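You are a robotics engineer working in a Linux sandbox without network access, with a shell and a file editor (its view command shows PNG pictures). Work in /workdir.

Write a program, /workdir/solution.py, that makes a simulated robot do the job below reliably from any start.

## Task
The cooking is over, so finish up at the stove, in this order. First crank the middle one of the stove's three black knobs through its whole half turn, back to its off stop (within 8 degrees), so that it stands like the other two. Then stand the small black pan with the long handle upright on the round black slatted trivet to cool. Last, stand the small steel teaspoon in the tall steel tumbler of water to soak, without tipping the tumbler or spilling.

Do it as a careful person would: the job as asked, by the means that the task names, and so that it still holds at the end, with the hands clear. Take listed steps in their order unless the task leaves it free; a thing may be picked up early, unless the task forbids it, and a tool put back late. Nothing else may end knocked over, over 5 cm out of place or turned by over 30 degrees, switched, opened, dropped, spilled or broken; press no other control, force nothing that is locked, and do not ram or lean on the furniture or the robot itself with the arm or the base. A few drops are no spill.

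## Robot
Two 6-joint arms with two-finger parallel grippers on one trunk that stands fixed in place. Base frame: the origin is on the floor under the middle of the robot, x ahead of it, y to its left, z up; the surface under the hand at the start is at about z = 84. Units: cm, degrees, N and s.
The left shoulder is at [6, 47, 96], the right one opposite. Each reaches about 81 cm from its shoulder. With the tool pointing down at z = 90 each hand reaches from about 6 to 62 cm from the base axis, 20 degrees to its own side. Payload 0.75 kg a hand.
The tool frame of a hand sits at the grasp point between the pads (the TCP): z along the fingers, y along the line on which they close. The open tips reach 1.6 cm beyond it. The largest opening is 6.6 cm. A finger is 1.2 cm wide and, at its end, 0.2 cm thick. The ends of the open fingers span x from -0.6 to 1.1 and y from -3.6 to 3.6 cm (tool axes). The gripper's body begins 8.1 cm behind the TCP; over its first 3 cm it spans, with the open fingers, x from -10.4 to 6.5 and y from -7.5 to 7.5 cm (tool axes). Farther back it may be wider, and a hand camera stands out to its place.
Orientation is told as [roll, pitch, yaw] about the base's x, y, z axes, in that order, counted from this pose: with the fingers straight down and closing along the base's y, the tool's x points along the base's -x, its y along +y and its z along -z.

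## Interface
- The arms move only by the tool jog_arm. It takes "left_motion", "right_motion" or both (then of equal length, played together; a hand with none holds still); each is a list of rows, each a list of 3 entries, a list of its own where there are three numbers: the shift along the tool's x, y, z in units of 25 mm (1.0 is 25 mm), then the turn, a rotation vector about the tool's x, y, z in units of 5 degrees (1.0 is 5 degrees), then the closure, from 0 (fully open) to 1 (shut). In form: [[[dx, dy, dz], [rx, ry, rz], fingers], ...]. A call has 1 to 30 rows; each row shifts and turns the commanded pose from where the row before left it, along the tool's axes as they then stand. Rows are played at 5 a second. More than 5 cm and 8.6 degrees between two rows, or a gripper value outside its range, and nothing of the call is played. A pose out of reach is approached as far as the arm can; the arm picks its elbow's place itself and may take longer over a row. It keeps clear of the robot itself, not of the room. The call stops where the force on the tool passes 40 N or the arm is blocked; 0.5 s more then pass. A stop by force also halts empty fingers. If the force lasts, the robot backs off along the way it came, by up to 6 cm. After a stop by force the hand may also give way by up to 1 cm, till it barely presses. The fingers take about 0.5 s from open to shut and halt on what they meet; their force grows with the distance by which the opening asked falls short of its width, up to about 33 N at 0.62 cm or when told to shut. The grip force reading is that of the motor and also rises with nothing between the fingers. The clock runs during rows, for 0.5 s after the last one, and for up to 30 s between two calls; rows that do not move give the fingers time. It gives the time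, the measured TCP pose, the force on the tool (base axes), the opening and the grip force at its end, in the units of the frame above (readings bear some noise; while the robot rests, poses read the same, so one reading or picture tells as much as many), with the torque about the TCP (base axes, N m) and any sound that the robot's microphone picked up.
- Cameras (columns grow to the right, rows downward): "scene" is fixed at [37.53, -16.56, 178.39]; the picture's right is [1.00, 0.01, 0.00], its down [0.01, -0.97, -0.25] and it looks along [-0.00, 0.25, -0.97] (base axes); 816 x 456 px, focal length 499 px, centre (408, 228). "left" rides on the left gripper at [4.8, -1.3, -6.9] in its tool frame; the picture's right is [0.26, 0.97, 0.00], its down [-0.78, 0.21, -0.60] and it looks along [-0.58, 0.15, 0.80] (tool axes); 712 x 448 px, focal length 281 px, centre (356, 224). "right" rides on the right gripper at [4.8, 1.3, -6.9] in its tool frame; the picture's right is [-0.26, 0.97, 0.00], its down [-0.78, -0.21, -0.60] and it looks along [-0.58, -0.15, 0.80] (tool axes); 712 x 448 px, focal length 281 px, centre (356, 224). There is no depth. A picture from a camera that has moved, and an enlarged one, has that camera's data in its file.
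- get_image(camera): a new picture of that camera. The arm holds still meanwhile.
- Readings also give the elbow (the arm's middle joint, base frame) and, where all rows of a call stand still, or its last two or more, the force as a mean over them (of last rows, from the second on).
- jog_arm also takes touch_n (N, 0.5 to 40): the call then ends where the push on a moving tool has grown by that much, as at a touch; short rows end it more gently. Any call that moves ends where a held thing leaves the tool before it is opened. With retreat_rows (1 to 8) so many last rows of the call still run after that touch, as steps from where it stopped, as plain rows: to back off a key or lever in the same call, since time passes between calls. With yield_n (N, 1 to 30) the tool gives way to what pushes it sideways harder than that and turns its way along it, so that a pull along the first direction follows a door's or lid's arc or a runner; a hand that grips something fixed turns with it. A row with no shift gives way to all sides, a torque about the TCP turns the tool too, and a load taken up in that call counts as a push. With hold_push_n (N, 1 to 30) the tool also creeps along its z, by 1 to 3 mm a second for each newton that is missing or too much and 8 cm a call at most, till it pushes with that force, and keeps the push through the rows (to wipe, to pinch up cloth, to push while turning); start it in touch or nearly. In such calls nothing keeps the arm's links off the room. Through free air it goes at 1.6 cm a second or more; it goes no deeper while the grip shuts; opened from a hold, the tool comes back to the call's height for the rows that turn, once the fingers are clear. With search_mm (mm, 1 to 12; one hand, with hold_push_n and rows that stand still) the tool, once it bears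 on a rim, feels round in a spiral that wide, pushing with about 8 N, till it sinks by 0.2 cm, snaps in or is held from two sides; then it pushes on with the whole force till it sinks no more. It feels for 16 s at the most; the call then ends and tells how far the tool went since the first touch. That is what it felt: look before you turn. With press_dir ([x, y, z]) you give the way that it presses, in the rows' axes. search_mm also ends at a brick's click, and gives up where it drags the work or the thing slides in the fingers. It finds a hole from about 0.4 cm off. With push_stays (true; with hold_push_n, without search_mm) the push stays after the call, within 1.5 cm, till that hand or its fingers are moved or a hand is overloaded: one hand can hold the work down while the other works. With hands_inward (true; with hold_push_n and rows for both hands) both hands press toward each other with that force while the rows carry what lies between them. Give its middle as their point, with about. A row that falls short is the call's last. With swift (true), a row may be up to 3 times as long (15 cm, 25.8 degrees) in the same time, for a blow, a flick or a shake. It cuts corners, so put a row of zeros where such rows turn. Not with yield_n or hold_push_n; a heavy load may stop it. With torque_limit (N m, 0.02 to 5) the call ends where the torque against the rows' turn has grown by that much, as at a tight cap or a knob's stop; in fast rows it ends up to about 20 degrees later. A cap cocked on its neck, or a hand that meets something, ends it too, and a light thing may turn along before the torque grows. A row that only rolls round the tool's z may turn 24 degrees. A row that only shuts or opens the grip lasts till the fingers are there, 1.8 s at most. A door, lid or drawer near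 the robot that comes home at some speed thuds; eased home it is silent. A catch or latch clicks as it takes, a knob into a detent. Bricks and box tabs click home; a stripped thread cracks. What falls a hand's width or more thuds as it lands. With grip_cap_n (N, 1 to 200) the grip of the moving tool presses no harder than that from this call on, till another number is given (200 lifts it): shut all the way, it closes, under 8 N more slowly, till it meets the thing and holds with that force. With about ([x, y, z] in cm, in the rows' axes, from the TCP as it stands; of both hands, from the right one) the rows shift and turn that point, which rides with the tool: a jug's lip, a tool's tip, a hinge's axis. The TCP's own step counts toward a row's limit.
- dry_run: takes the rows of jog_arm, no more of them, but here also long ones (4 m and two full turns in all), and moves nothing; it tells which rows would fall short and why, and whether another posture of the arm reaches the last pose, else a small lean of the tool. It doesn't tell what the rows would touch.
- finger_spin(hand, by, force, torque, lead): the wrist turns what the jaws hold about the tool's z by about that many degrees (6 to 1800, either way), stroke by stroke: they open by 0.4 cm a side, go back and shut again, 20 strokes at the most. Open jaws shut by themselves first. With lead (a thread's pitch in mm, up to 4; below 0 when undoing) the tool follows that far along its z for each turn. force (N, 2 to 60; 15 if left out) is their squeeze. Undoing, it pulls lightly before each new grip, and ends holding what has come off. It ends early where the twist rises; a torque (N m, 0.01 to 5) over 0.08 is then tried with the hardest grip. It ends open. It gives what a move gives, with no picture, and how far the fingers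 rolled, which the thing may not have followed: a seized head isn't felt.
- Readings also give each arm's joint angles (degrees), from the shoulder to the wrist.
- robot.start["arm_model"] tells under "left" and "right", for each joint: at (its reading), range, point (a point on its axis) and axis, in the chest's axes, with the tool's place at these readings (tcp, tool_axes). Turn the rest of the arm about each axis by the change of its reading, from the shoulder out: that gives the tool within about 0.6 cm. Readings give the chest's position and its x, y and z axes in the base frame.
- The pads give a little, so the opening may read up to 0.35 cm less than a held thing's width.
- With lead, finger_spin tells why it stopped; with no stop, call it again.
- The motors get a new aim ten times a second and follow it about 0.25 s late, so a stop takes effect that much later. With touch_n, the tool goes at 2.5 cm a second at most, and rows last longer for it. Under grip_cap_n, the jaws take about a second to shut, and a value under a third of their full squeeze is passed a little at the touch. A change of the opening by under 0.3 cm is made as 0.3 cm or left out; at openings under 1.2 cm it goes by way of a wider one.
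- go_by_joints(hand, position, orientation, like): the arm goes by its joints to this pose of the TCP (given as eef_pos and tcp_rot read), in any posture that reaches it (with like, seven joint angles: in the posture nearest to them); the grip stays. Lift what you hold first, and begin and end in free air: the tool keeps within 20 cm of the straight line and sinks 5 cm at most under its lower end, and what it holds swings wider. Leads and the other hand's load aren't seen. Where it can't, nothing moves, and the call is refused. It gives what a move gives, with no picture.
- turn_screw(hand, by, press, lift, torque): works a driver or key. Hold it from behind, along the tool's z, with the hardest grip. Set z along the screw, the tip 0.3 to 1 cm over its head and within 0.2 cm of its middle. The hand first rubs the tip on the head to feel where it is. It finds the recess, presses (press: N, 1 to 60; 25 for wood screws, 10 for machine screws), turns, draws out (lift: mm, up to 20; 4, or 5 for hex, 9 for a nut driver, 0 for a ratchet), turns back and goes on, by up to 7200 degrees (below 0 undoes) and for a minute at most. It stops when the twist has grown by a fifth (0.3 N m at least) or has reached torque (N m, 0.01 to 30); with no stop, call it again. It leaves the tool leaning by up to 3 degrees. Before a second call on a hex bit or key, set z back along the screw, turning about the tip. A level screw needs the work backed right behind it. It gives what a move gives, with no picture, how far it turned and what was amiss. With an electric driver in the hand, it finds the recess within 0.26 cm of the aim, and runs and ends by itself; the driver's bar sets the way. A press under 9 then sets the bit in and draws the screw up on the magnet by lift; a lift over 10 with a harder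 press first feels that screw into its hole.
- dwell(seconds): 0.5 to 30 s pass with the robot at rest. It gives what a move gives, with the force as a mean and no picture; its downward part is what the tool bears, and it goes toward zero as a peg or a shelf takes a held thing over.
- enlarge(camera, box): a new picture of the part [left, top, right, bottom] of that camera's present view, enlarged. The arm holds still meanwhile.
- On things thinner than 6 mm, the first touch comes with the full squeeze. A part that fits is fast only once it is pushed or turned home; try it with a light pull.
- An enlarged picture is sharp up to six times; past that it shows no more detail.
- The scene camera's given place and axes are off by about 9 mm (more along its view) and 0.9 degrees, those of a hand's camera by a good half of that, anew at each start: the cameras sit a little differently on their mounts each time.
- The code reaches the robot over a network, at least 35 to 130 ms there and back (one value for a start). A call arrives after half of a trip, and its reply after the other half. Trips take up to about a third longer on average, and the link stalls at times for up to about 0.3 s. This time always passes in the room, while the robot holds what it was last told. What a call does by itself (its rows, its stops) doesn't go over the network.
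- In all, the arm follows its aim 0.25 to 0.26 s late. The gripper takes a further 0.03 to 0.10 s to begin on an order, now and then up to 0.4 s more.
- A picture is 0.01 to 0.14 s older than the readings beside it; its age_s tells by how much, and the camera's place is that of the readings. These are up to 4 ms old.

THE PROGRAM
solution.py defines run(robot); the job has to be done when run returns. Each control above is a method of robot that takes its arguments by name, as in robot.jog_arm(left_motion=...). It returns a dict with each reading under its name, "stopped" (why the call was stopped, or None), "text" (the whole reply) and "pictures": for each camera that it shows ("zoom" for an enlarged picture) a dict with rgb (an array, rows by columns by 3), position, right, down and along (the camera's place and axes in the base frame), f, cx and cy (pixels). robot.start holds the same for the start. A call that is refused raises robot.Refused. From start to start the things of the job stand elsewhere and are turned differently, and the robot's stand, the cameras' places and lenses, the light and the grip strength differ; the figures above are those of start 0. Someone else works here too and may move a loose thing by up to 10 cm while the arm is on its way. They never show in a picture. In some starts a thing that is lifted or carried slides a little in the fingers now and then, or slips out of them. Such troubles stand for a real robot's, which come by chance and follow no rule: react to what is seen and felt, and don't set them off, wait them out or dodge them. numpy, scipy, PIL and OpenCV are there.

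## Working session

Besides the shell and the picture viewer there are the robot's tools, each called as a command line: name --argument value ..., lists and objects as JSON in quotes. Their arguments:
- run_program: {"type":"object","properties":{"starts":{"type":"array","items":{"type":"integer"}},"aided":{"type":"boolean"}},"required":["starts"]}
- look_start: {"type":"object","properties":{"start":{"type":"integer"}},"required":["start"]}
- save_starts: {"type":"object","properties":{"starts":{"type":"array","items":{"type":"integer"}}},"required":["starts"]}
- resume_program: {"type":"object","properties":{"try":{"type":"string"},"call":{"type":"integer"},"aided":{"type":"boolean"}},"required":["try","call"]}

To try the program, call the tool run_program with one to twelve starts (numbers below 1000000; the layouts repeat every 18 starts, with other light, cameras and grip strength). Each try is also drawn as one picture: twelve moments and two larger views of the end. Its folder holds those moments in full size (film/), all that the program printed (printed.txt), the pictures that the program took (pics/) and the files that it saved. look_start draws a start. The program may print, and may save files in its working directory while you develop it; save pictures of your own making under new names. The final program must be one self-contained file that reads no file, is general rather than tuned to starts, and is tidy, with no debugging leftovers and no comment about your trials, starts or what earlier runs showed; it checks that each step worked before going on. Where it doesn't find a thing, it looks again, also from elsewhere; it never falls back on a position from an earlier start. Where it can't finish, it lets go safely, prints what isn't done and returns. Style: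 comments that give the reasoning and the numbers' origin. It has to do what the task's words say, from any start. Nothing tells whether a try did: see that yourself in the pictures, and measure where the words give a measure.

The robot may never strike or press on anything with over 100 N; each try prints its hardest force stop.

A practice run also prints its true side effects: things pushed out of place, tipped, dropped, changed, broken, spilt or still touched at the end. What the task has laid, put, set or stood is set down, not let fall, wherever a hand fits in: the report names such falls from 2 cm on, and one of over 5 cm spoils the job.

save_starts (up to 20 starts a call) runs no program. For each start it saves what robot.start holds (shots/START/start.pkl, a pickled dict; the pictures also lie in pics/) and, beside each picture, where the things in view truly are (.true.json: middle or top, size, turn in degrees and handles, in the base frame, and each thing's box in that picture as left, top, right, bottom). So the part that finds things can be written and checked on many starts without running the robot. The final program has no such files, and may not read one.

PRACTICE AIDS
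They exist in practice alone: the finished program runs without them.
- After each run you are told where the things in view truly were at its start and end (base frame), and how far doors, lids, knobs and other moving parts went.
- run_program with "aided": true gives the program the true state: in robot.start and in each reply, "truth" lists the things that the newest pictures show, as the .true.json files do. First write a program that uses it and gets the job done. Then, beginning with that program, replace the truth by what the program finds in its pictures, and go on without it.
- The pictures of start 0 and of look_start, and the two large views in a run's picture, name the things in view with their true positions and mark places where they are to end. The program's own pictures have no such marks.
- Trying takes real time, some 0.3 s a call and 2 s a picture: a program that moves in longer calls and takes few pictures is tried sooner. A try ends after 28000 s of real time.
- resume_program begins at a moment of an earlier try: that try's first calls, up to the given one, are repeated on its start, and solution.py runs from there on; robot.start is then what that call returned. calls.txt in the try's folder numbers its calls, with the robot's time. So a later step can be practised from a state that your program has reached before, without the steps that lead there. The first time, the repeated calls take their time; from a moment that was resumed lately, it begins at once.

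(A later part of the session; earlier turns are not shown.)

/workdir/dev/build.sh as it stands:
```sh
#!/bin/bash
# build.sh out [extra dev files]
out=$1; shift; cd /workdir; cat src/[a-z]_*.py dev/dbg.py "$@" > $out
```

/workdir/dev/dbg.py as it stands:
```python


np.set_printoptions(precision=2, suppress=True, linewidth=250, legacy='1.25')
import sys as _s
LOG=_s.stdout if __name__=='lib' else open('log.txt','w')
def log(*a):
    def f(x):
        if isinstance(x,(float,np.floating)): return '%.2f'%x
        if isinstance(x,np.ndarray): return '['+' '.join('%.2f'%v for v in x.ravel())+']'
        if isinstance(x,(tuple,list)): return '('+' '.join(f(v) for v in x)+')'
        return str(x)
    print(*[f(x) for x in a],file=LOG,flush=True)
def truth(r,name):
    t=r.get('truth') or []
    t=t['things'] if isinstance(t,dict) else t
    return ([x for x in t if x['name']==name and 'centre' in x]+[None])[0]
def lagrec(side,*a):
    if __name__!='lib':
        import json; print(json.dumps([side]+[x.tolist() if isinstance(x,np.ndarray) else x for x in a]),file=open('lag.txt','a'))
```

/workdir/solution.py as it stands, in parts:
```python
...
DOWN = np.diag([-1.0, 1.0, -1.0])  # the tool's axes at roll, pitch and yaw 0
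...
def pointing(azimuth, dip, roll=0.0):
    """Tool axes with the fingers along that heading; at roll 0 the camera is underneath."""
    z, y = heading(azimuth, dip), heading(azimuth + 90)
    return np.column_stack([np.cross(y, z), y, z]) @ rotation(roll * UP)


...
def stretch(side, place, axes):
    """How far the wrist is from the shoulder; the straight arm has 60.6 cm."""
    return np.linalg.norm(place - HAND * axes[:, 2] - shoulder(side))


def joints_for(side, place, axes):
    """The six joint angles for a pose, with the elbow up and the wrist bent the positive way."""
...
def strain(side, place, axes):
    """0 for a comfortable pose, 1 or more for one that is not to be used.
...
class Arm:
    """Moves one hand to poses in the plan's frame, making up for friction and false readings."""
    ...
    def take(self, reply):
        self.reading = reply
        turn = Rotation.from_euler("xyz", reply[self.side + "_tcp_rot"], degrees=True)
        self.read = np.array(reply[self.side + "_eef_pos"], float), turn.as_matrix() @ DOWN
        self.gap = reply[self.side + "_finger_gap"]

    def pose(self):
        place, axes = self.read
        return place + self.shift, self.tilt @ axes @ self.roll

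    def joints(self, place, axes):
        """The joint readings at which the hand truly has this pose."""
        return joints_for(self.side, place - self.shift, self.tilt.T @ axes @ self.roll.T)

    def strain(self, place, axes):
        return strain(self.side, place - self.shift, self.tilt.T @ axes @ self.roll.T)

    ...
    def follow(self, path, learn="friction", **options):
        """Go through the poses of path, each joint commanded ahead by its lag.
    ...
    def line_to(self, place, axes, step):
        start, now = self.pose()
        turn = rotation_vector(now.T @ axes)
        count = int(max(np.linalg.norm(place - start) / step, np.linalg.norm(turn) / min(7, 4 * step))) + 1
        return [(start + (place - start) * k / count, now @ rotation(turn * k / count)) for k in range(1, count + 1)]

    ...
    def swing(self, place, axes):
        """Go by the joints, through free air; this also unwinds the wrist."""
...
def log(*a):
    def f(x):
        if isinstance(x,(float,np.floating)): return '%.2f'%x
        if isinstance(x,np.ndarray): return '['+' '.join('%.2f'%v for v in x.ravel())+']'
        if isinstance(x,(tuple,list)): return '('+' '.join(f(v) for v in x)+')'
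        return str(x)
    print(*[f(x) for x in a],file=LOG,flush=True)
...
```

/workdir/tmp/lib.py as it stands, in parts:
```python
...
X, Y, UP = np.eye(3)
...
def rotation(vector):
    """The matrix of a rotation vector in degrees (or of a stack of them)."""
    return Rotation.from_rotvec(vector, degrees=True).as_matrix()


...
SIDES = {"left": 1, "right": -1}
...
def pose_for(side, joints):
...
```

```bash
cd /workdir; dev/build.sh tmp/lib.py; cat > tmp/lagfit.py <<'E'
import sys,glob,json; sys.path[:0]=['dev','tmp']
from lib import *
rows=[]
for f in sorted(glob.glob('runs/*/lag.txt')):
    prev=None
    for l in open(f):
        side,q,s,off,miss,learn,cl=json.loads(l); q,s,off,miss=map(np.array,(q,s,off,miss))
        p,A=pose_for(side,q); pl=rotation(-SIDES[side]*q[0]*UP)@X
        u=np.sin(np.radians(q[1]+11.25)); fo=np.sin(np.radians(q[1]+q[2])); h=A[:,2]@pl
        mv=np.abs(q-prev) if prev is not None else np.ones(6)*9
        rows.append((f.split('/')[1],side,q,s,off+miss,miss,u,fo,h,mv)); prev=q-miss
print(len(rows))
for j in range(6):
  for sg in (-1,1):
    R=[r for r in rows if r[3][j]==sg and r[9][j]>1.0]
    y=np.array([r[4][j] for r in R]); F=np.array([[1,r[6],r[7],r[8]] for r in R])
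    c=np.linalg.lstsq(F,y,rcond=None)[0]; res=y-F@c
    per={}
    for r,e in zip(R,res): per.setdefault(r[0]+r[1],[]).append(e)
    within=np.sqrt(np.mean(np.concatenate([np.array(v)-np.mean(v) for v in per.values()])**2))
    print(j,sg,len(R),'mean %.2f sd %.2f'%(y.mean(),y.std()),'coef',c,'res %.2f within %.2f'%(res.std(),within), np.array([np.mean(v) for k,v in per.items() if 'left' in k]))
E
python3 tmp/lagfit.py; grep -h "inspect TRUE" -B1 runs/012_start*/log.txt | grep -v '^--' | paste - - | cut -c1-150 | head -50
```

```text
384
0 -1 115 mean -0.19 sd 0.29 coef [-0.13 -0.16 -0.66  0.94] res 0.26 within 0.22 [-0.03  0.21  0.04 -0.14 -0.01 -0.19 -0.02  0.14]
0 1 69 mean 0.27 sd 0.43 coef [-6.81  0.33  6.53  0.99] res 0.41 within 0.36 [-0.1   0.23 -0.2   0.25 -0.04 -0.27 -0.1   0.02]
1 -1 83 mean -2.80 sd 0.61 coef [ 2.82 -2.34 -4.22  0.06] res 0.56 within 0.43 [-0.41 -0.11 -0.46 -0.13  0.26  0.72 -0.08 -0.16]
1 1 167 mean -0.24 sd 0.70 coef [ 2.6   0.77 -2.52 -1.56] res 0.68 within 0.58 [-0.28 -0.28 -0.19  0.1   0.35  0.75 -0.03 -0.37]
2 -1 183 mean -1.39 sd 1.08 coef [-7.03 -3.05  6.34  3.12] res 1.03 within 0.89 [ 0.44  0.25  0.55 -0.33 -1.02  0.24  0.19  0.34]
2 1 73 mean -0.17 sd 0.81 coef [-4.68  0.65  5.46 -1.78] res 0.70 within 0.62 [ 0.27 -0.41  0.7  -0.21  0.42  0.08 -0.15 -0.21]
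3 -1 81 mean -0.27 sd 1.08 coef [-6.34 -3.23  6.92  3.29] res 1.04 within 0.86 [-0.14  0.39 -0.3   0.41  0.52 -1.27  0.26 -0.05]
3 1 172 mean 0.60 sd 1.54 coef [-0.56 -0.88  0.08  2.48] res 1.51 within 1.19 [ 0.33  0.02 -0.8   1.18  0.82 -1.85 -0.28 -0.45]
4 -1 76 mean -0.18 sd 0.59 coef [ 7.03  1.07 -8.86  0.32] res 0.48 within 0.45 [-0.21 -0.1  -0.21  0.15  0.    0.15 -0.16  0.21]
4 1 101 mean 0.62 sd 0.79 coef [-1.75  1.66  1.97 -1.13] res 0.74 within 0.63 [-0.4   0.11 -0.55  0.62  0.19 -0.45 -0.29  0.1 ]
5 -1 161 mean -0.83 sd 1.58 coef [-2.66 -0.3   3.29 -1.43] res 1.56 within 1.19 [-0.02 -0.9   1.18 -0.8  -0.95  2.11  0.49  0.01]
5 1 104 mean 0.31 sd 1.14 coef [-10.66   0.27  10.85   0.86] res 1.11 within 0.93 [ 0.11 -0.73  0.46  0.57 -0.53  1.18 -0.3  -0.37]
knob 28 110 ((1.33 [71.03 16.12 88.96 1.18 0.13 179.80]) (15.45 [70.68 17.87 89.87 -2.65 -0.91 55.16]))	inspect TRUE 180.00
knob 29 112 ((1.44 [71.01 16.13 88.99 1.29 0.12 160.16]) (14.96 [71.25 17.57 89.79 3.47 0.27 44.60]))	inspect TRUE 157.90
knob 36 152 ((1.42 [71.02 16.12 88.98 1.31 0.13 148.82]) (17.91 [71.16 15.94 89.51 4.09 -2.37 170.51]))	inspect TRUE 145.10
knob 34 84 ((4.41 [71.13 16.53 88.95 -1.59 -0.73 64.29]) (23.09 [71.12 16.49 89.00 -1.30 -0.60 91.93]))	inspect TRUE 74.20
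knob 40 181 ((4.03 [71.11 16.49 88.93 -1.45 -0.67 58.17]) (13.92 [71.90 18.28 89.59 2.62 0.21 58.27]))	inspect TRUE 66.90
knob 38 180 ((3.27 [71.10 16.45 88.96 -0.85 -0.52 34.70]) (17.52 [72.87 16.51 88.86 10.77 0.34 14.76]))	inspect TRUE 38.60
knob 39 175 ((3.04 [71.15 16.43 88.93 -0.87 -0.53 11.09]) (9.30 [72.00 18.71 89.55 -0.94 -0.66 43.95]))	inspect TRUE 12.10
knob 35 123 ((2.41 [71.12 16.42 88.95 -0.62 -0.43 0.13]) (14.70 [70.43 17.45 90.00 1.02 -0.10 -5.03]))	inspect TRUE 0.00
knob 37 129 ((1.40 [68.29 10.96 88.81 0.81 0.27 179.89]) (8.69 [69.19 12.89 89.45 3.48 0.71 61.53]))	inspect TRUE 180.00
knob 29 105 ((1.89 [68.27 10.97 88.82 0.79 0.28 152.63]) (15.68 [68.43 10.81 89.34 3.61 -2.21 173.85]))	inspect TRUE 149.70
knob 30 143 ((1.76 [68.27 10.93 88.83 0.97 0.32 154.34]) (9.81 [67.86 12.21 89.77 1.06 0.09 0.69]))	inspect TRUE 151.10
knob 26 112 ((1.61 [68.32 10.93 88.80 0.95 0.39 154.58]) (14.61 [68.49 10.80 89.31 3.66 -2.10 175.26]))	inspect TRUE 152.00
knob 32 85 ((1.88 [68.32 10.96 88.79 0.94 0.39 152.98]) (20.05 [68.37 10.80 89.33 3.06 -2.21 173.76]))	inspect TRUE 150.10
knob 40 76 ((2.15 [68.29 10.95 88.78 1.13 0.46 147.22]) (23.47 [68.74 10.47 89.47 7.58 1.83 149.03]))	inspect TRUE 143.40
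knob 37 141 ((3.69 [68.44 11.28 88.75 -1.37 -0.45 54.41]) (15.63 [71.64 12.45 88.94 -3.86 -0.56 54.29]))	inspect TRUE 61.40
knob 35 173 ((3.30 [68.36 11.23 88.81 -1.13 -0.39 -0.06]) (8.97 [67.48 12.42 89.87 -1.66 -0.63 -4.49]))	inspect TRUE -0.00
knob 27 62 ((1.97 [72.33 10.77 89.15 -0.17 0.17 179.80]) (9.34 [73.45 12.87 89.68 1.49 0.44 -4.65]))	inspect TRUE 180.00
knob 28 109 ((2.43 [72.29 10.73 89.14 -0.15 0.20 149.99]) (18.30 [72.54 10.56 89.66 3.17 -2.26 172.54]))	inspect TRUE 146.70
knob 28 105 ((3.98 [72.42 11.07 89.13 -2.45 -0.53 54.27]) (12.26 [73.48 12.92 89.72 1.28 0.27 54.93]))	inspect TRUE 61.20
knob 32 129 ((3.48 [72.40 11.02 89.12 -2.14 -0.42 3.57]) (12.43 [72.29 11.94 90.02 3.08 0.73 -3.65]))	inspect TRUE 3.90
knob 22 39 ((2.09 [73.57 17.13 88.96 -0.01 0.24 179.74]) (21.08 [72.75 19.08 89.66 -7.64 0.19 156.71]))	inspect TRUE 180.00
knob 26 87 ((2.52 [73.54 17.12 88.92 0.03 0.37 149.02]) (10.14 [74.76 19.62 89.46 -1.14 -0.23 42.73]))	inspect TRUE 145.00
knob 22 64 ((1.77 [73.56 17.12 88.91 0.15 0.35 148.83]) (18.58 [73.80 16.92 89.46 3.69 -2.23 172.67]))	inspect TRUE 145.00
knob 22 70 ((2.21 [73.65 17.11 88.89 0.15 0.39 140.42]) (18.26 [73.83 16.83 89.44 4.18 -1.96 165.07]))	inspect TRUE 135.50
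knob 25 89 ((3.49 [73.60 17.07 88.91 0.94 0.49 113.83]) (10.15 [74.83 19.05 89.50 4.19 0.83 62.74]))	inspect TRUE 101.90
knob 22 61 ((9.32 [74.95 19.24 89.43 2.14 0.51 58.57]) (14.07 [74.96 19.51 89.43 0.00 0.00 32.37]))	inspect TRUE 106.50
knob 24 41 ((3.70 [73.67 17.07 88.90 1.10 0.69 121.27]) (22.91 [73.42 16.68 88.99 3.84 1.65 104.64]))	inspect TRUE 109.50
knob 25 55 ((9.60 [74.99 19.62 89.41 -0.90 -0.14 29.71]) (25.85 [74.81 17.12 90.29 -1.76 1.44 189.40]))	inspect TRUE 112.00
knob 33 253 ((1.83 [71.07 14.58 89.01 0.43 0.39 179.74]) (10.72 [72.06 16.72 89.60 1.41 0.50 55.17]))	inspect TRUE 180.00
knob 25 77 ((2.03 [71.05 14.57 89.01 0.50 0.42 179.82]) (11.90 [71.05 13.96 89.61 7.00 -1.07 171.53]))	inspect TRUE 180.00
knob 31 116 ((1.94 [71.14 14.59 88.98 0.52 0.43 179.71]) (15.25 [71.13 13.97 89.59 6.68 -1.11 171.61]))	inspect TRUE 180.00
knob 36 102 ((1.85 [71.12 14.58 89.01 0.36 0.49 179.94]) (15.30 [71.09 13.97 89.65 6.70 -1.04 172.42]))	inspect TRUE 180.00
knob 28 104 ((1.62 [71.03 14.58 89.03 0.47 0.43 179.75]) (11.88 [72.30 16.64 89.63 3.95 0.64 -8.45]))	inspect TRUE 180.00
knob 30 224 ((1.96 [71.13 14.54 89.00 0.35 0.42 177.84]) (10.34 [71.23 13.95 89.78 4.75 1.11 181.92]))	inspect TRUE 177.80
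knob 38 95 ((1.96 [71.09 14.55 89.07 0.50 0.49 179.64]) (15.02 [71.09 13.95 89.71 6.79 -1.06 172.79]))	inspect TRUE 179.90
knob 37 159 ((2.04 [71.10 14.58 89.07 0.46 0.48 179.59]) (12.21 [71.26 13.97 89.84 6.15 1.66 183.12]))	inspect TRUE 179.90
knob 28 88 ((1.85 [68.06 11.45 88.71 1.00 0.26 179.89]) (9.10 [69.14 13.55 89.29 2.78 0.40 -5.45]))	inspect TRUE 180.00
knob 28 94 ((2.29 [67.98 11.45 88.70 0.75 0.25 179.81]) (8.60 [69.02 13.55 89.25 2.55 0.53 -5.95]))	inspect TRUE 180.00
knob 33 147 ((2.09 [67.97 11.40 88.72 0.88 0.24 180.04]) (6.95 [69.01 13.51 89.28 1.99 0.23 -6.04]))	inspect TRUE 180.00
knob 28 81 ((1.95 [68.04 11.40 88.70 0.62 0.32 179.44]) (7.71 [69.13 13.51 89.23 2.33 0.67 -4.79]))	inspect TRUE 179.70
knob 31 81 ((2.11 [68.03 11.40 88.72 0.88 0.27 179.63]) (8.32 [68.96 13.50 89.29 1.65 0.26 -5.18]))	inspect TRUE 179.70
knob 32 109 ((2.21 [67.97 11.42 88.74 0.97 0.34 179.82]) (10.55 [69.07 13.54 89.28 3.12 0.69 -5.78]))	inspect TRUE 180.00
knob 32 97 ((2.13 [68.04 11.43 88.71 0.95 0.26 179.30]) (6.79 [69.02 13.53 89.26 2.32 0.46 -5.21]))	inspect TRUE 179.30
knob 33 72 ((2.04 [68.04 11.41 88.72 0.63 0.24 179.11]) (20.98 [67.22 13.26 89.43 -6.58 0.17 12.52]))	inspect TRUE 179.30
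knob 40 112 ((1.62 [70.44 11.94 88.96 0.52 0.17 179.83]) (14.04 [69.31 12.64 90.05 1.34 0.10 4.41]))	inspect TRUE 180.00
knob 39 84 ((1.64 [70.42 11.91 88.96 0.63 0.14 158.40]) (12.51 [70.00 13.48 89.88 -2.19 -0.58 39.30]))	inspect TRUE 155.70
knob 39 144 ((1.56 [70.44 11.92 88.94 0.79 0.20 149.07]) (17.27 [73.70 9.85 89.94 -0.28 2.09 150.10]))	inspect TRUE 145.30
knob 34 41 ((3.25 [70.53 12.30 88.91 -2.14 -0.51 55.70]) (22.50 [69.30 12.76 89.63 0.46 1.94 29.54]))	inspect TRUE 63.50
knob 44 222 ((2.42 [70.61 12.23 88.92 -1.67 -0.42 12.75]) (19.12 [70.13 13.88 89.86 -4.22 -1.09 58.34]))	inspect TRUE 14.20
knob 39 93 ((2.59 [70.54 12.24 88.93 -1.47 -0.39 0.13]) (19.00 [69.67 13.35 90.09 -1.44 -1.29 -10.65]))	inspect TRUE -0.00
```

```bash
cd /workdir; ls runs/012_start10/pics | head -80 | tr '\n' ' '; echo; cat runs/012_start10/log.txt | cut -c1-210 | head -70
```

```text
000_left.json 000_left.png 000_right.json 000_right.png 000_scene.json 000_scene.png 003_scene.json 003_scene.png 004_zoom.json 004_zoom.png 005_zoom.json 005_zoom.png 006_zoom.json 006_zoom.png 007_zoom.json 007_zoom.png 010_left.json 010_left.png 013_left.json 013_left.png 016_left.json 016_left.png 034_left.json 034_left.png 052_left.json 052_left.png 073_left.json 073_left.png 090_left.json 090_left.png 108_left.json 108_left.png 123_left.json 123_left.png 138_left.json 138_left.png 140_scene.json 140_scene.png 142_left.json 142_left.png 146_left.json 146_left.png 151_left.json 151_left.png 154_left.json 154_left.png 161_right.json 161_right.png 162_right.json 162_right.png 164_right.json 164_right.png 167_scene.json 167_scene.png 168_zoom.json 168_zoom.png 169_zoom.json 169_zoom.png 170_zoom.json 170_zoom.png 171_zoom.json 171_zoom.png 
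left swing 1.50 [16.00 20.00 108.00] [0.16 -0.31 -0.74] None (69.60 -11.70 0.00 100.40 0.00 93.00 69.30)
right swing 2.80 [16.00 -20.00 108.00] [0.32 0.41 -0.67] None (69.40 -11.90 0.00 100.60 -0.10 92.30 69.40)
left swing 6.50 [48.00 20.00 106.00] [-0.10 -0.04 -0.16] None (43.20 0.30 0.00 109.30 -62.90 30.40 76.80)
left fingers [-0.46 0.24 -0.43] [1.06]
left  move [52.00 15.00 100.00] miss [-0.07 0.07 -0.29] [-0.06 0.40 -0.12] lag [-0.20 0.24 -2.40 -0.23 -0.89 0.25] F (-3.00 3.30 -2.60)
left look 9.00 fix ([-2.53 -2.13 0.02] [1.93 -0.90 -3.79]) shift [-2.53 -2.13 0.02] tilt [-1.13 -0.31 -1.34] roll 3.97 (160 0.51 99)
knob 58 6 ((1.94 [68.40 10.98 88.73 0.63 0.34 178.89]) (15.06 [58.92 6.14 88.43 -5.98 -0.11 101.02]))
left  move [60.90 10.89 93.53] miss [0.07 -0.00 -0.17] [-0.23 0.49 -0.01] lag [-0.18 0.24 -2.40 -0.56 -0.33 0.25] F (-9.70 8.80 -1.70)
left look 13.90 fix ([-0.25 -0.25 -0.06] [0.16 -0.05 -0.09]) shift [-2.78 -2.37 -0.03] tilt [-0.96 -0.35 -1.44] roll 3.95 (117 0.27 40)
knob 37 129 ((1.40 [68.29 10.96 88.81 0.81 0.27 179.89]) (8.69 [69.19 12.89 89.45 3.48 0.71 61.53]))
inspect TRUE 180.00
left  move [64.88 10.99 89.24] miss [0.06 -0.00 -0.10] [-0.09 0.18 0.20] lag [-0.16 0.24 -2.40 -0.78 0.02 0.25] F (-10.00 8.30 0.50)
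left  move [66.58 11.01 89.24] miss [-0.08 -0.04 0.28] [0.07 0.04 -0.08] lag [-0.21 0.24 -2.40 -0.45 -0.13 0.25] F (-13.00 10.90 2.50)
left  move [66.58 11.01 89.24] miss [-0.00 -0.07 0.12] [0.17 -0.17 -0.11] lag [-0.21 0.24 -2.40 -0.36 -0.18 0.25] F (-4.30 4.30 1.30)
left  move [68.68 11.04 89.24] miss [0.20 0.16 -0.23] [-0.31 0.10 0.25] lag [-0.08 0.24 -2.40 -0.91 0.57 0.67] F (12.00 -9.10 -0.10)
left  move [68.68 11.04 89.24] miss [-0.15 0.00 -0.90] [-0.23 0.40 0.38] lag [-0.08 0.14 -2.89 -0.91 0.57 0.67] F (-0.10 0.30 -2.20)
stroke 0.11 36 True (-6 28) gap 4.14 6.90
turned 4.48 F (5.30 -5.40 -0.30) T (0.04 0.16 0.65) TRUE 149.90
left  move [64.25 11.14 88.72] miss [-0.25 -0.01 -0.83] [0.15 0.47 0.09] lag [-0.08 0.14 -2.89 -0.91 0.57 0.67] F (13.00 -11.80 -4.80)
left  move [60.79 10.85 93.61] miss [-0.11 0.21 -0.33] [-0.17 0.23 -0.20] lag [-0.08 0.20 -2.82 -0.91 0.57 0.67] F (9.10 -8.50 -0.50)
left look 39.80 fix ([-0.00 -0.00 0.00] [-0.01 0.01 -0.01]) shift [-2.78 -2.38 -0.03] tilt [-0.96 -0.34 -1.45] roll 3.94 (116 0.27 41)
knob 29 105 ((1.89 [68.27 10.97 88.82 0.79 0.28 152.63]) (15.68 [68.43 10.81 89.34 3.61 -2.21 173.85]))
inspect TRUE 149.70
left  move [64.87 11.00 89.24] miss [-0.43 0.20 -0.13] [0.12 0.27 0.15] lag [-0.15 0.20 -2.82 -0.15 -0.45 0.67] F (-8.50 6.00 0.70)
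left  move [64.87 11.00 89.24] miss [-0.29 0.21 -0.77] [0.23 0.66 0.15] lag [-0.13 0.20 -2.82 -0.16 -1.43 0.67] F (-5.80 3.50 -1.80)
left  move [64.87 11.00 89.24] miss [-0.11 0.03 -0.27] [0.06 0.12 0.18] lag [-0.13 0.20 -2.82 -0.16 -1.79 0.67] F (11.30 -9.70 -2.30)
left  move [66.57 11.03 89.24] miss [0.11 -0.09 0.12] [-0.14 -0.21 -0.19] lag [-0.16 0.20 -2.82 -0.37 -1.29 0.67] F (10.80 -7.60 -1.80)
left STOP stopped in row 9 (left hand): the force on the tool changed by as much as was asked; the commanded pose now lies on the row's line, as far along as the tool got (9.50 -6.30 -0.10)
left  move [68.67 11.06 89.24] miss [0.07 -0.11 0.13] [-0.03 -0.69 0.38] lag [-0.16 0.20 -2.82 -0.37 -1.29 0.67] F (9.50 -6.30 -0.10)
left  move [68.44 10.94 89.37] miss [-0.31 -0.03 -1.05] [0.50 1.05 0.42] lag [-0.16 0.20 -2.82 -0.37 -1.29 0.67] F (-8.30 4.60 -2.00)
stroke 27.37 36 True (-6 28) gap 4.38 9.80
left STOP stopped in row 3 (left hand): the force on the tool passed its limit at 40 N (the readings are from after the stop); the commanded pose is now the measured one (13.70 -10.80 1.20)
turned 4.44 F (13.70 -10.80 1.20) T (0.18 0.13 0.32) TRUE 151.00
left  move [64.35 11.49 88.62] miss [-0.26 0.06 -0.82] [0.57 0.65 -0.18] lag [-0.16 0.20 -2.82 -0.37 -1.29 0.67] F (7.20 -5.70 -3.60)
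left  move [60.77 10.86 93.62] miss [-0.19 0.00 -0.68] [0.02 0.91 -0.45] lag [-0.16 0.18 -3.09 -0.37 -1.29 0.46] F (-1.80 0.90 -2.50)
left look 63.60 fix ([-0.01 0.00 0.00] [-0.02 0.02 -0.01]) shift [-2.79 -2.37 -0.03] tilt [-0.99 -0.32 -1.46] roll 3.95 (125 0.29 46)
knob 30 143 ((1.76 [68.27 10.93 88.83 0.97 0.32 154.34]) (9.81 [67.86 12.21 89.77 1.06 0.09 0.69]))
inspect TRUE 151.10
left  move [64.86 10.96 89.25] miss [0.15 -0.01 0.38] [-0.06 -0.34 -0.35] lag [-0.09 0.18 -3.09 -0.26 -1.01 0.46] F (10.50 -7.30 -0.30)
left  move [64.86 10.96 89.25] miss [-0.16 0.10 -0.42] [0.31 0.59 0.38] lag [-0.09 0.22 -3.09 -0.26 -1.01 0.07] F (-6.70 4.90 -2.10)
left  move [64.86 10.96 89.25] miss [0.08 0.01 0.12] [-0.07 -0.24 0.18] lag [-0.09 0.22 -3.09 -0.26 -0.95 0.07] F (11.60 -8.10 -2.00)
left  move [66.56 10.99 89.25] miss [-0.06 0.12 -0.21] [0.27 0.39 0.31] lag [0.02 0.22 -3.09 -0.17 -1.23 0.07] F (-9.00 7.80 -1.10)
left  move [66.56 10.99 89.25] miss [0.04 0.10 -0.26] [-0.05 0.12 -0.30] lag [0.02 0.29 -3.09 -0.36 -1.26 0.07] F (8.90 -8.20 -3.80)
left  move [66.56 10.99 89.25] miss [-0.11 -0.19 0.12] [0.10 -0.34 -0.19] lag [0.02 0.15 -2.92 -0.36 -1.26 0.07] F (9.60 -6.90 -1.50)
left  move [66.56 10.99 89.25] miss [-0.10 -0.05 -0.05] [0.31 0.16 0.28] lag [0.00 0.15 -2.92 -0.22 -1.47 0.07] F (5.60 -5.60 -2.40)
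left STOP stopped in row 8 (left hand): the force on the tool changed by as much as was asked; the commanded pose now lies on the row's line, as far along as the tool got (6.40 -3.30 -1.70)
left  move [68.66 11.02 89.25] miss [-0.35 -0.07 -0.27] [0.15 0.18 0.92] lag [0.00 0.15 -2.92 -0.22 -1.47 0.07] F (6.40 -3.30 -1.70)
left  move [68.01 10.94 88.98] miss [-0.16 0.07 -0.31] [0.28 0.41 -0.21] lag [0.00 0.15 -2.92 -0.22 -1.47 0.07] F (-9.60 7.90 -2.80)
stroke 25.66 36 True (-6 28) gap 4.22 9.70
left STOP stopped in row 3 (left hand): the force on the tool passed its limit at 40 N (the readings are from after the stop); the commanded pose is now the measured one (14.50 -11.40 0.20)
turned 4.31 F (14.50 -11.40 0.20) T (0.17 0.21 0.24) TRUE 152.00
left  move [63.94 11.34 88.64] miss [-0.11 0.13 -0.62] [0.39 0.22 -0.78] lag [0.00 0.15 -2.92 -0.22 -1.47 0.07] F (-4.70 5.90 -1.90)
left  move [60.77 10.80 93.63] miss [-0.10 0.46 -0.52] [-0.19 0.51 -0.81] lag [0.00 0.43 -2.74 -0.22 -1.47 -0.90] F (-4.30 5.70 -1.40)
left look 92.30 fix ([0.06 -0.01 -0.04] [0.16 0.15 0.09]) shift [-2.73 -2.39 -0.06] tilt [-0.88 -0.16 -1.33] roll 4.01 (115 0.28 40)
knob 26 112 ((1.61 [68.32 10.93 88.80 0.95 0.39 154.58]) (14.61 [68.49 10.80 89.31 3.66 -2.10 175.26]))
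inspect TRUE 152.00
left  move [64.91 10.96 89.22] miss [0.06 -0.12 -0.29] [0.25 -0.38 -0.21] lag [0.04 0.43 -2.74 -0.53 -1.49 -0.90] F (11.30 -7.30 -2.40)
left  move [64.91 10.96 89.22] miss [-0.08 0.04 -0.27] [-0.07 0.32 -0.59] lag [0.04 0.43 -2.87 -0.53 -1.49 -0.90] F (3.10 -1.00 -1.60)
left  move [66.61 10.99 89.22] miss [-0.16 0.02 0.05] [0.23 -0.03 -0.16] lag [0.03 0.43 -2.87 -0.11 -2.19 -0.90] F (1.20 0.60 -1.20)
left STOP stopped in row 10 (left hand): the force on the tool changed by as much as was asked; the commanded pose now lies on the row's line, as far along as the tool got (9.60 -6.10 -1.00)
left  move [68.71 11.02 89.22] miss [-0.02 -0.13 -0.03] [0.08 -0.30 0.52] lag [0.03 0.43 -2.87 -0.11 -2.19 -0.90] F (9.60 -6.10 -1.00)
left  move [68.39 10.89 89.19] miss [-0.25 0.08 -0.71] [0.32 0.75 -0.01] lag [0.03 0.43 -2.87 -0.11 -2.19 -0.90] F (-0.70 0.20 -0.50)
stroke 25.42 36 True (-6 28) gap 4.34 7.40
left STOP stopped in row 3 (left hand): the force on the tool passed its limit at 40 N (the readings are from after the stop); the commanded pose is now the measured one (0.70 -1.20 1.10)
turned 4.42 F (0.70 -1.20 1.10) T (-0.09 0.02 -0.14) TRUE 150.10
left  move [64.33 11.39 88.83] miss [-0.14 -0.11 -0.50] [0.37 0.33 -0.56] lag [0.03 0.43 -2.87 -0.11 -2.19 -0.90] F (-6.60 6.50 -2.00)
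left  move [60.82 10.81 93.60] miss [-0.15 -0.21 -0.40] [0.01 0.26 -0.71] lag [0.03 0.21 -3.18 -0.11 -2.19 -0.88] F (0.60 -1.30 -1.30)
left look 115.00 fix ([-0.01 -0.00 0.01] [-0.00 0.02 0.01]) shift [-2.73 -2.39 -0.06] tilt [-0.86 -0.14 -1.33] roll 3.99 (115 0.27 38)
knob 32 85 ((1.88 [68.32 10.96 88.79 0.94 0.39 152.98]) (20.05 [68.37 10.80 89.33 3.06 -2.21 173.76]))
inspect TRUE 150.10
```

```bash
cd /workdir; cat > dev/x3.py <<'E'
def run(robot):
    import json
    arms = {h: Arm(robot, h) for h in SIDES}
    for a in arms.values(): a.swing(np.array([16, 20 * SIDES[a.side], 108.]), DOWN)
    rnd = np.random.default_rng(1); out = open('lag2.txt', 'w')
    def sp(s): return rotation(s*12 * UP) @ rotation(-6 * Y) @ rotation(-s*36 * X) @ np.column_stack([np.cross(X, -UP), X, -UP])
    poses = [('left', [66, 12, 96], pointing(-8, 28)), ('left', [66, 12, 96], pointing(-14, 26, -50)), ('left', [40, 10, 100], DOWN), ('left', [55, -1, 98], sp(1)),
             ('left', [44, -14, 110], pointing(-60, 20)), ('right', [55, -10, 102], DOWN), ('right', [44, -17, 110], pointing(40, 20))]
    for n, (h, p, A) in enumerate(poses):
        a = arms[h]; p = np.array(p, float)
        if h == 'right' and poses[n-1][0] == 'left': arms['left'].swing(np.array([16, 20, 108.]), DOWN)
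        log(n, 'strain', a.strain(p, A), stretch(h, p, A))
        a.swing(p, A)
        for k in range(16):
            q0 = joints_for(h, *a.read); step = [2.0, 0.4][k % 2]
            P = p + rnd.uniform(-1.5, 1.5, 3); B = rotation(rnd.uniform(-2, 2, 3)) @ A
            ok = a.follow(a.line_to(P, B, step), learn=None)
            aim = a.joints(P, B); q = joints_for(h, *a.read); miss = a.pose()[0] - P
            q2 = q
            if k % 4 == 3: a.take(robot.dwell(seconds=2)); q2 = joints_for(h, *a.read)
            print(json.dumps([n, h, step, ok, q0.tolist(), aim.tolist(), q.tolist(), q2.tolist(), miss.tolist(), a.reading[h + '_joint angles']]), file=out, flush=True)
E
dev/build.sh solution.py dev/x3.py
```

```text
(no output)
```

run_program --starts '[3,4]'

```text
start 3: the program ran to its end; ended at 325 s after 150 calls; force stops 0; side effects: none; picture: runs/013_start3/film.png
truly, at the start (base frame, cm): middle gas knob middle [72.7, 12.4, 88.9], turned to 180.0 degrees (shut 0.0, open 180.0); small black tempering pan middle [42.0, -1.7, 87.3], turned -90.0 degrees; trivet top [38.0, 28.0, 85.8], turned -90.0 degrees; teaspoon middle [55.0, -5.0, 84.7], turned -90.0 degrees; tumbler top [44.0, -17.0, 84.4], turned -90.0 degrees; steel tumbler middle [44.0, -17.0, 89.2], turned -90.0 degrees; trivet middle [38.0, 28.0, 84.9], turned -90.0 degrees; lighter plunger middle [60.1, -3.6, 85.0], slid to -0.0 (shut 0.0, open 1.4); steel gas lighter middle [68.0, -5.5, 84.9], turned 166.0 degrees; kitchen scale middle [40.0, -42.0, 84.9], turned -86.0 degrees; right gas knob middle [72.7, 1.2, 88.9], turned to -0.0 degrees (shut 0.0, open 180.0); kitchen scale tare button middle [31.8, -48.1, 85.9], slid to -0.0 (shut 0.0, open 0.2);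 tall steel besan tin lid middle [65.0, -40.0, 96.5], turned -90.0 degrees
truly, at the end (base frame, cm): middle gas knob middle [72.7, 12.4, 88.9], turned to 180.0 degrees (shut 0.0, open 180.0); small black tempering pan middle [42.0, -1.7, 87.3], turned -90.0 degrees; trivet top [38.0, 28.0, 85.8], turned -90.0 degrees; teaspoon middle [55.0, -5.0, 84.7], turned -90.0 degrees; tumbler top [44.0, -17.0, 84.4], turned -90.0 degrees; steel tumbler middle [44.0, -17.0, 89.2], turned -90.0 degrees; trivet middle [38.0, 28.0, 84.9], turned -90.0 degrees; lighter plunger middle [60.1, -3.6, 85.0], slid to -0.0 (shut 0.0, open 1.4); tall steel besan tin lid middle [65.0, -40.0, 96.5], turned -90.0 degrees; kitchen scale middle [40.0, -42.0, 84.9], turned -86.0 degrees; steel gas lighter middle [68.0, -5.5, 84.9], turned 166.0 degrees; tall steel besan tin middle [65.0, -40.0, 90.5], turned -90.0 degrees; kitchen scale tare button middle [31.8, -48.1, 85.9], slid to -0.0 (shut 0.0, open 0.2); right gas knob middle [72.7, 1.2, 88.9], turned to -0.0 degrees (shut 0.0, open 180.0); short steel ghee tin lid middle [61.0, -55.0, 92.0], turned -90.0 degrees
truly, parts that move: middle gas knob turns from 0 (shut) to 180 (open) degrees: 180 at the start, 180 to 180 on the way, 180 at the end; lighter plunger slides from 0 (shut) to 14 (open) mm: -0 at the start, -0 to -0 on the way, -0 at the end; right gas knob turns from 0 (shut) to 180 (open) degrees: -0 at the start, -0 to -0 on the way, -0 at the end; kitchen scale tare button slides from 0 (shut) to 2 (open) mm: -0 at the start, -0 to -0 on the way, -0 at the end; left gas knob turns from 0 (shut) to 180 (open) degrees: -0 at the start, -0 to -0 on the way, -0 at the end; pot tongs handle turns from -6 (shut) to 35 (open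) degrees: -6 at the start, -6 to -6 on the way, -6 at the end

start 4: the program ran to its end; ended at 307 s after 150 calls; force stops 1, the hardest at 40 N; side effects: none; picture: runs/013_start4/film.png
truly, at the start (base frame, cm): middle gas knob middle [72.7, 12.4, 88.9], turned to 180.0 degrees (shut 0.0, open 180.0); small black tempering pan middle [42.0, -1.7, 87.3], turned -90.0 degrees; trivet top [38.0, 28.0, 85.8], turned -90.0 degrees; teaspoon middle [55.0, -5.0, 84.7], turned -90.0 degrees; tumbler top [44.0, -17.0, 84.4], turned -90.0 degrees; steel tumbler middle [44.0, -17.0, 89.2], turned -90.0 degrees; trivet middle [38.0, 28.0, 84.9], turned -90.0 degrees; lighter plunger middle [60.1, -3.6, 85.0], slid to -0.0 (shut 0.0, open 1.4); kitchen scale middle [40.0, -42.0, 84.9], turned -86.0 degrees; steel gas lighter middle [68.0, -5.5, 84.9], turned 166.0 degrees
truly, at the end (base frame, cm): middle gas knob middle [72.7, 12.4, 88.9], turned to 180.0 degrees (shut 0.0, open 180.0); small black tempering pan middle [42.0, -1.7, 87.3], turned -90.0 degrees; trivet top [38.0, 28.0, 85.8], turned -90.0 degrees; teaspoon middle [55.0, -5.0, 84.7], turned -90.0 degrees; tumbler top [44.0, -17.0, 84.4], turned -90.0 degrees; steel tumbler middle [44.0, -17.0, 89.2], turned -90.0 degrees; trivet middle [38.0, 28.0, 84.9], turned -90.0 degrees; kitchen scale middle [40.0, -42.0, 84.9], turned -86.0 degrees; lighter plunger middle [60.1, -3.6, 85.0], slid to -0.0 (shut 0.0, open 1.4); kitchen scale tare button middle [31.8, -48.1, 85.9], slid to -0.0 (shut 0.0, open 0.2); steel gas lighter middle [68.0, -5.5, 84.9], turned 166.0 degrees; right gas knob middle [72.7, 1.2, 88.9], turned to -0.0 degrees (shut 0.0, open 180.0)
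truly, parts that move: middle gas knob turns from 0 (shut) to 180 (open) degrees: 180 at the start, 180 to 180 on the way, 180 at the end; lighter plunger slides from 0 (shut) to 14 (open) mm: -0 at the start, -0 to -0 on the way, -0 at the end; kitchen scale tare button slides from 0 (shut) to 2 (open) mm: -0 at the start, -0 to -0 on the way, -0 at the end; right gas knob turns from 0 (shut) to 180 (open) degrees: -0 at the start, -0 to -0 on the way, -0 at the end; left gas knob turns from 0 (shut) to 180 (open) degrees: -0 at the start, -0 to -0 on the way, -0 at the end; pot tongs handle turns from -6 (shut) to 35 (open) degrees: -6 at the start, -6 to -6 on the way, -6 at the end
```

```bash
cd /workdir; grep -h -E "strain|STOP" runs/013_start*/log.txt | cut -c1-150; cat > tmp/lag2.py <<'E'
import sys,glob,json; sys.path[:0]=['dev','tmp']
from lib import *
L=Arm.LAG
for f in sorted(glob.glob('runs/013*/lag2.txt')):
    R=[json.loads(l) for l in open(f)]
    for n in range(7):
        r=[x for x in R if x[0]==n and x[3]]
        q0,aim,q,q2,miss=(np.array([x[i] for x in r]) for i in (4,5,6,7,8)); st=np.array([x[2] for x in r])
        s=''
        for j in range(6):
            for sg in (-1,1):
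                m=(aim[:,j]-q0[:,j])*sg>0.6
                lag=L[(sg+1)//2,j]+aim[m,j]-q[m,j]
                s+=' %5.2f±%.2f'%(lag.mean(),lag.std())
            s+=' |'
        print(n,s,'miss %.2f creep %.2f'%(np.sqrt((miss**2).sum(1).mean()),np.abs(q2-q).max()))
    print()
R=[json.loads(l) for l in open('runs/013_start3/lag2.txt')]
for x in R[:16]:
    q0,aim,q,q2,miss=(np.array(x[i]) for i in (4,5,6,7,8)); print(x[2],aim-q0,aim-q,miss,np.delete(x[9],2)-q2)
E
python3 tmp/lag2.py
```

```text
0 strain 0 54.36
1 strain 0.26 53.17
2 strain 0.17 55.69
3 strain 1.46 60.84
4 strain 0.51 57.03
5 strain 2.92 66.68
6 strain 1.48 36.23
0 strain 0 54.36
1 strain 0.26 53.17
2 strain 0.17 55.69
3 strain 1.46 60.84
4 strain 0.51 57.03
left STOP stopped in row 1 (left hand): the force on the tool passed its limit at 40 N (the readings are from after the stop); the commanded pose is n
5 strain 2.92 66.68
6 strain 1.48 36.23
0  -0.19±0.07  0.09±0.04 | -2.98±0.05 -0.41±0.15 | -0.85±0.24 -0.17±0.20 | -0.02±0.39  0.49±0.28 | -0.30±0.15  0.04±0.20 | -0.78±0.39  0.01±0.53 | miss 0.70 creep 0.27
1  -0.20±0.12  0.19±0.06 | -3.03±0.22 -0.34±0.08 | -0.90±0.18  0.06±0.37 | -0.30±0.70  0.16±0.61 | -0.35±0.14  0.28±0.15 | -0.46±0.60  0.03±0.70 | miss 0.67 creep 0.38
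2  -0.26±0.08  0.19±0.06 | -2.64±0.10 -0.18±0.10 | -0.86±0.23 -0.10±0.17 | -0.25±0.07  0.32±0.10 | -0.14±0.10  0.33±0.20 | -0.33±0.09  0.26±0.17 | miss 0.26 creep 0.08
3  -0.10±0.04  0.11±0.03 | -3.09±0.23  1.64±1.11 | -3.91±2.39 -0.11±0.45 | -0.20±0.15  0.30±0.23 |  0.07±1.08  1.50±1.19 | -0.09±0.45  0.64±0.50 | miss 1.34 creep 0.77
4  -0.19±0.08  0.16±0.06 | -2.99±0.17 -0.38±0.17 | -0.88±0.33  0.14±0.23 | -0.28±0.32  0.53±0.36 | -0.57±0.26  0.30±0.33 | -0.47±0.21  0.21±0.27 | miss 0.72 creep 0.46
5  -0.28±0.06  0.19±0.03 | -1.69±0.55  0.53±1.24 | -3.86±2.45   nan±nan | -0.33±0.05  0.32±0.06 | -0.43±0.00  2.13±1.27 | -0.19±0.11  0.24±0.13 | miss 6.23 creep 1.47
6  -1.60±1.34 -0.20±0.43 | -2.23±0.47  0.53±1.10 | -1.16±0.65 -0.11±0.64 | -0.53±8.08 77.82±70.03 | -1.02±1.32  1.33±2.13 | -78.31±70.38  3.56±5.66 | miss 1.24 creep 3.40

0  -0.04±0.09  0.18±0.03 | -2.99±0.12 -0.28±0.23 | -0.89±0.35  0.16±0.16 | -0.58±0.49 -0.14±0.22 | -0.31±0.10  0.15±0.19 | -0.03±0.26  0.54±0.52 | miss 0.66 creep 0.42
1  -0.14±0.13  0.12±0.09 | -3.04±0.09 -0.35±0.24 | -0.86±0.24  0.12±0.16 | -0.27±0.38  0.45±0.58 | -0.31±0.15  0.16±0.21 | -0.66±0.64  0.04±0.44 | miss 0.65 creep 0.37
2  -0.16±0.10  0.18±0.05 | -2.61±0.13 -0.26±0.31 | -0.91±0.43  0.02±0.20 | -0.38±0.10  0.16±0.09 | -0.14±0.20  0.29±0.24 | -0.29±0.16  0.25±0.12 | miss 0.30 creep 0.37
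3  -0.09±0.12  0.14±0.08 | -2.98±0.69  1.03±1.50 | -3.61±2.19 -0.79±1.12 | -0.10±0.11  0.23±0.17 |  0.01±0.37  1.87±1.12 | -0.01±0.26  0.58±0.27 | miss 1.58 creep 3.76
4    nan±nan  1.64±0.41 | -23.33±2.10   nan±nan |   nan±nan 35.88±4.04 |   nan±nan  5.30±3.30 | -32.56±5.62   nan±nan | -5.02±2.64  1.89±0.34 | miss 7.71 creep 1.42
5  -0.17±0.00  1.16±0.81 | -0.50±0.00  0.37±0.73 | -4.52±2.78   nan±nan | -0.21±0.20  0.48±0.31 |  0.39±0.63  1.86±1.01 | -0.16±0.12  1.80±2.01 | miss 6.72 creep 2.05
6  -1.63±1.86  0.40±0.44 | -1.68±0.13  1.74±1.58 | -4.05±3.50 -0.02±0.83 | -41.43±50.50 22.72±50.55 | -0.18±0.39  2.21±1.73 | -20.40±48.07 46.54±51.12 | miss 2.00 creep 2.26

2.0 [-1.18 -1.05  2.94 -6.24 -2.29  4.19] [ 0.03 -0.61 -0.26  0.72  0.1  -0.88] [-0.02  0.07 -0.82] [-0.06  0.   -0.06  0.21  0.03 -0.27]
0.4 [  0.25   2.07  -8.47  12.87   1.88 -10.13] [-0.12 -0.44  0.22 -0.12 -0.65 -0.11] [-0.04  0.04 -0.46] [-0.02  0.1  -0.17  0.31 -0.   -0.35]
2.0 [  0.21  -4.18  10.04 -15.22  -3.22  13.85] [-0.07 -0.59 -0.15 -0.53  0.18  0.57] [-0.14 -0.11 -0.89] [-0.01  0.08 -0.06 -0.1  -0.01  0.07]
0.4 [ 1.94  0.66 -6.    8.08  5.63 -6.24] [-0.05 -0.15 -0.2  -0.27 -0.07  0.01] [-0.1   0.   -0.38] [ 0.01  0.09 -0.16  0.11  0.03 -0.14]
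2.0 [-2.55  2.36 -2.89 -1.12 -2.45 -0.55] [-0.   -0.41  0.17  0.2  -0.14 -0.19] [ 0.06  0.03 -0.35] [-0.03  0.12 -0.3   0.33  0.13 -0.38]
0.4 [ 2.4   0.15 -2.62  5.39  4.19 -6.17] [-0.09 -0.   -0.32  0.32 -0.31 -0.91] [-0.11  0.08 -0.23] [-0.02  0.06 -0.1   0.05  0.03 -0.12]
2.0 [-0.65 -4.72  9.59 -6.39 -4.84  9.32] [-0.03 -0.52 -0.57  0.3   0.26 -0.38] [-0.15  0.01 -0.98] [-0.    0.07 -0.16  0.13  0.03 -0.22]
0.4 [ -0.26   3.02  -9.23   7.08   2.92 -10.44] [ 0.03 -0.23 -0.2   0.08 -0.07 -0.13] [-0.02  0.09 -0.43] [-0.03  0.15 -0.15  0.14  0.11 -0.23]
2.0 [-0.18 -4.43  9.03 -9.75 -1.98  9.53] [-0.06 -0.54 -0.46  0.59  0.1  -0.76] [-0.1   0.01 -0.88] [-0.    0.14 -0.14  0.28  0.09 -0.32]
0.4 [  1.1    2.3   -8.4   12.99   3.12 -13.7 ] [-0.14 -0.18 -0.16  0.   -0.49 -0.19] [-0.13  0.05 -0.4 ] [-0.04  0.06 -0.   -0.01 -0.01 -0.01]
2.0 [-0.39  0.55 -0.13 -0.58 -2.06  0.61] [-0.11 -0.23 -0.07 -0.36 -0.27  0.3 ] [-0.12 -0.03 -0.41] [-0.05  0.09 -0.14  0.21 -0.02 -0.22]
0.4 [ -0.93  -3.31   6.27 -10.3   -2.03   9.1 ] [ 0.08 -0.53 -0.41  0.35  0.07 -0.4 ] [-0.03  0.14 -0.89] [ 0.03  0.09 -0.13  0.16  0.05 -0.23]
2.0 [-0.96  4.64 -9.56 10.08  1.29 -6.73] [-0.12 -0.4  -0.12  0.41 -0.36 -0.94] [-0.07  0.03 -0.56] [-0.03  0.06 -0.19  0.29  0.1  -0.35]
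0.4 [-1.91 -3.62  5.18  1.19 -4.7  -3.7 ] [ 0.08 -0.66 -0.29  0.56  0.13 -0.76] [ 0.02  0.12 -0.94] [-0.04  0.11 -0.06  0.15  0.03 -0.2 ]
2.0 [ 2.41  2.45 -6.1  -0.42  3.18  0.4 ] [-0.15 -0.02 -0.57  0.09 -0.23 -0.43] [-0.21  0.02 -0.49] [-0.    0.04 -0.13  0.26  0.11 -0.32]
0.4 [-0.09 -0.57  3.33 -6.27 -1.93  7.26] [-0.02 -0.44 -0.81  0.65  0.01 -0.81] [-0.16  0.15 -1.07] [ 0.    0.09 -0.2   0.17  0.14 -0.14]/workdir/tmp/lag2.py:14: RuntimeWarning: Mean of empty slice.
  s+=' %5.2f±%.2f'%(lag.mean(),lag.std())
numpy/_core/_methods.py:144: RuntimeWarning: invalid value encountered in scalar divide
  ret = ret.dtype.type(ret / rcount)
numpy/_core/_methods.py:222: RuntimeWarning: Degrees of freedom <= 0 for slice
  ret = _var(a, axis=axis, dtype=dtype, out=out, ddof=ddof,
numpy/_core/_methods.py:180: RuntimeWarning: invalid value encountered in divide
  arrmean = um.true_divide(arrmean, div, out=arrmean,
numpy/_core/_methods.py:214: RuntimeWarning: invalid value encountered in scalar divide
  ret = ret.dtype.type(ret / rcount)
```

```bash
cd /workdir; cut -c1-330 runs/013_start4/log.txt; python3 - <<'E'
import json,numpy as np
np.set_printoptions(precision=1,suppress=True,linewidth=200)
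R=[json.loads(l) for l in open('runs/013_start4/lag2.txt')]
for x in R[62:70]: print(x[0],x[3],*(np.array(x[i]) for i in (4,5,6,8)))
E
sed -n 84,92p runs/013_start4/calls.txt | cut -c1-250
```

```text
left swing 1.40 [16.00 20.00 108.00] [0.29 -0.26 -0.70] None (69.30 -11.70 0.00 100.40 0.00 93.10 69.30)
right swing 2.80 [16.00 -20.00 108.00] [0.24 0.26 -0.69] None (69.30 -11.80 0.00 100.50 0.10 93.00 69.10)
0 strain 0 54.36
left swing 4.80 [66.00 12.00 96.00] [-0.40 0.17 -1.28] None (37.50 43.20 0.00 64.60 -61.10 29.80 73.20)
1 strain 0.26 53.17
left swing 47.30 [66.00 12.00 96.00] [-0.16 -0.03 -3.60] None (35.90 43.90 0.00 68.50 -67.70 21.10 126.20)
2 strain 0.17 55.69
left swing 90.60 [40.00 10.00 100.00] [0.16 0.10 -2.74] None (47.30 33.10 0.00 58.20 -0.30 91.80 47.70)
3 strain 1.46 60.84
left swing 134.10 [54.81 -0.85 97.93] [-0.07 0.03 -1.56] None (39.50 60.70 0.00 15.30 17.90 73.80 -40.50)
4 strain 0.51 57.03
left swing 177.40 [44.00 -14.00 110.00] [1.69 -1.31 -4.37] None (56.60 63.30 0.00 3.00 4.00 55.70 -4.50)
left STOP stopped in row 1 (left hand): the force on the tool passed its limit at 40 N (the readings are from after the stop); the commanded pose is now the measured one (19.20 -30.30 15.60)
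left swing 202.80 [16.00 20.00 108.00] [0.15 -0.42 -0.66] None (69.60 -11.90 0.00 100.50 0.20 92.50 69.40)
5 strain 2.92 66.68
right swing 205.30 [50.53 -13.38 99.63] [-0.27 0.09 -1.31] None (37.20 55.60 0.00 14.50 0.20 111.90 37.20)
6 strain 1.48 36.23
right swing 269.40 [44.00 -17.00 110.00] [0.10 0.18 -2.06] None (37.20 -7.00 0.00 118.20 61.60 3.30 -62.20)
3 True [ 40.6  54.2  27.   17.2  67.6 -41.2] [ 40.8  52.8  28.3  16.6  65.3 -40.1] [ 40.8  53.4  29.   16.6  64.9 -40.2] [ 0.  -0.  -1.2]
3 True [ 40.8  53.4  29.   16.6  64.9 -40.2] [ 38.8  61.2  11.9  16.8  76.8 -38.5] [ 38.7  58.1  16.6  16.9  74.4 -39. ] [-0.3  0.4  0.8]
4 False [56.6 54.8 20.2  4.6 47.1 -5.4] [ 57.8  36.6  53.6   9.2  20.  -11. ] [56.6 55.3 19.5  4.4 47.9 -5.2] [ 2.6 -1.2 -4.4]
4 True [56.6 55.3 19.5  4.4 47.9 -5.2] [57.1 37.2 51.5  7.6 23.1 -9.6] [56.6 54.9 20.5  4.2 47.1 -5.2] [ 1.8 -1.7 -4.4]
4 True [56.6 54.9 20.5  4.2 47.1 -5.2] [57.  39.5 48.8  4.7 21.9 -2.9] [56.6 57.8 15.3  4.2 49.8 -4.8] [ 0.9 -1.3 -4.5]
4 True [56.6 57.8 15.3  4.2 49.8 -4.8] [57.4 39.8 46.8  6.  22.2 -6.3] [56.6 58.4 14.3  4.1 50.5 -4.7] [ 1.4 -0.8 -6. ]
4 True [56.6 58.1 14.6  4.1 50.4 -4.7] [ 57.1  38.4  47.4  12.   23.7 -11.6] [56.6 58.1 14.8  4.7 50.3 -5.2] [ 2.  -1.1 -6.8]
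4 True [56.6 58.1 14.8  4.7 50.3 -5.2] [58.3 39.2 44.5  7.6 28.1 -7.2] [56.6 58.3 14.5  4.6 51.6 -5.4] [ 2.8 -0.4 -7.1]
84 170.6 s jog_arm
85 173.0 s jog_arm
86 175.6 s dwell
87 177.4 s go_by_joints
88 178.3 s jog_arm
89 179.3 s jog_arm
90 180.1 s jog_arm
91 180.8 s jog_arm
92 183.4 s dwell
```

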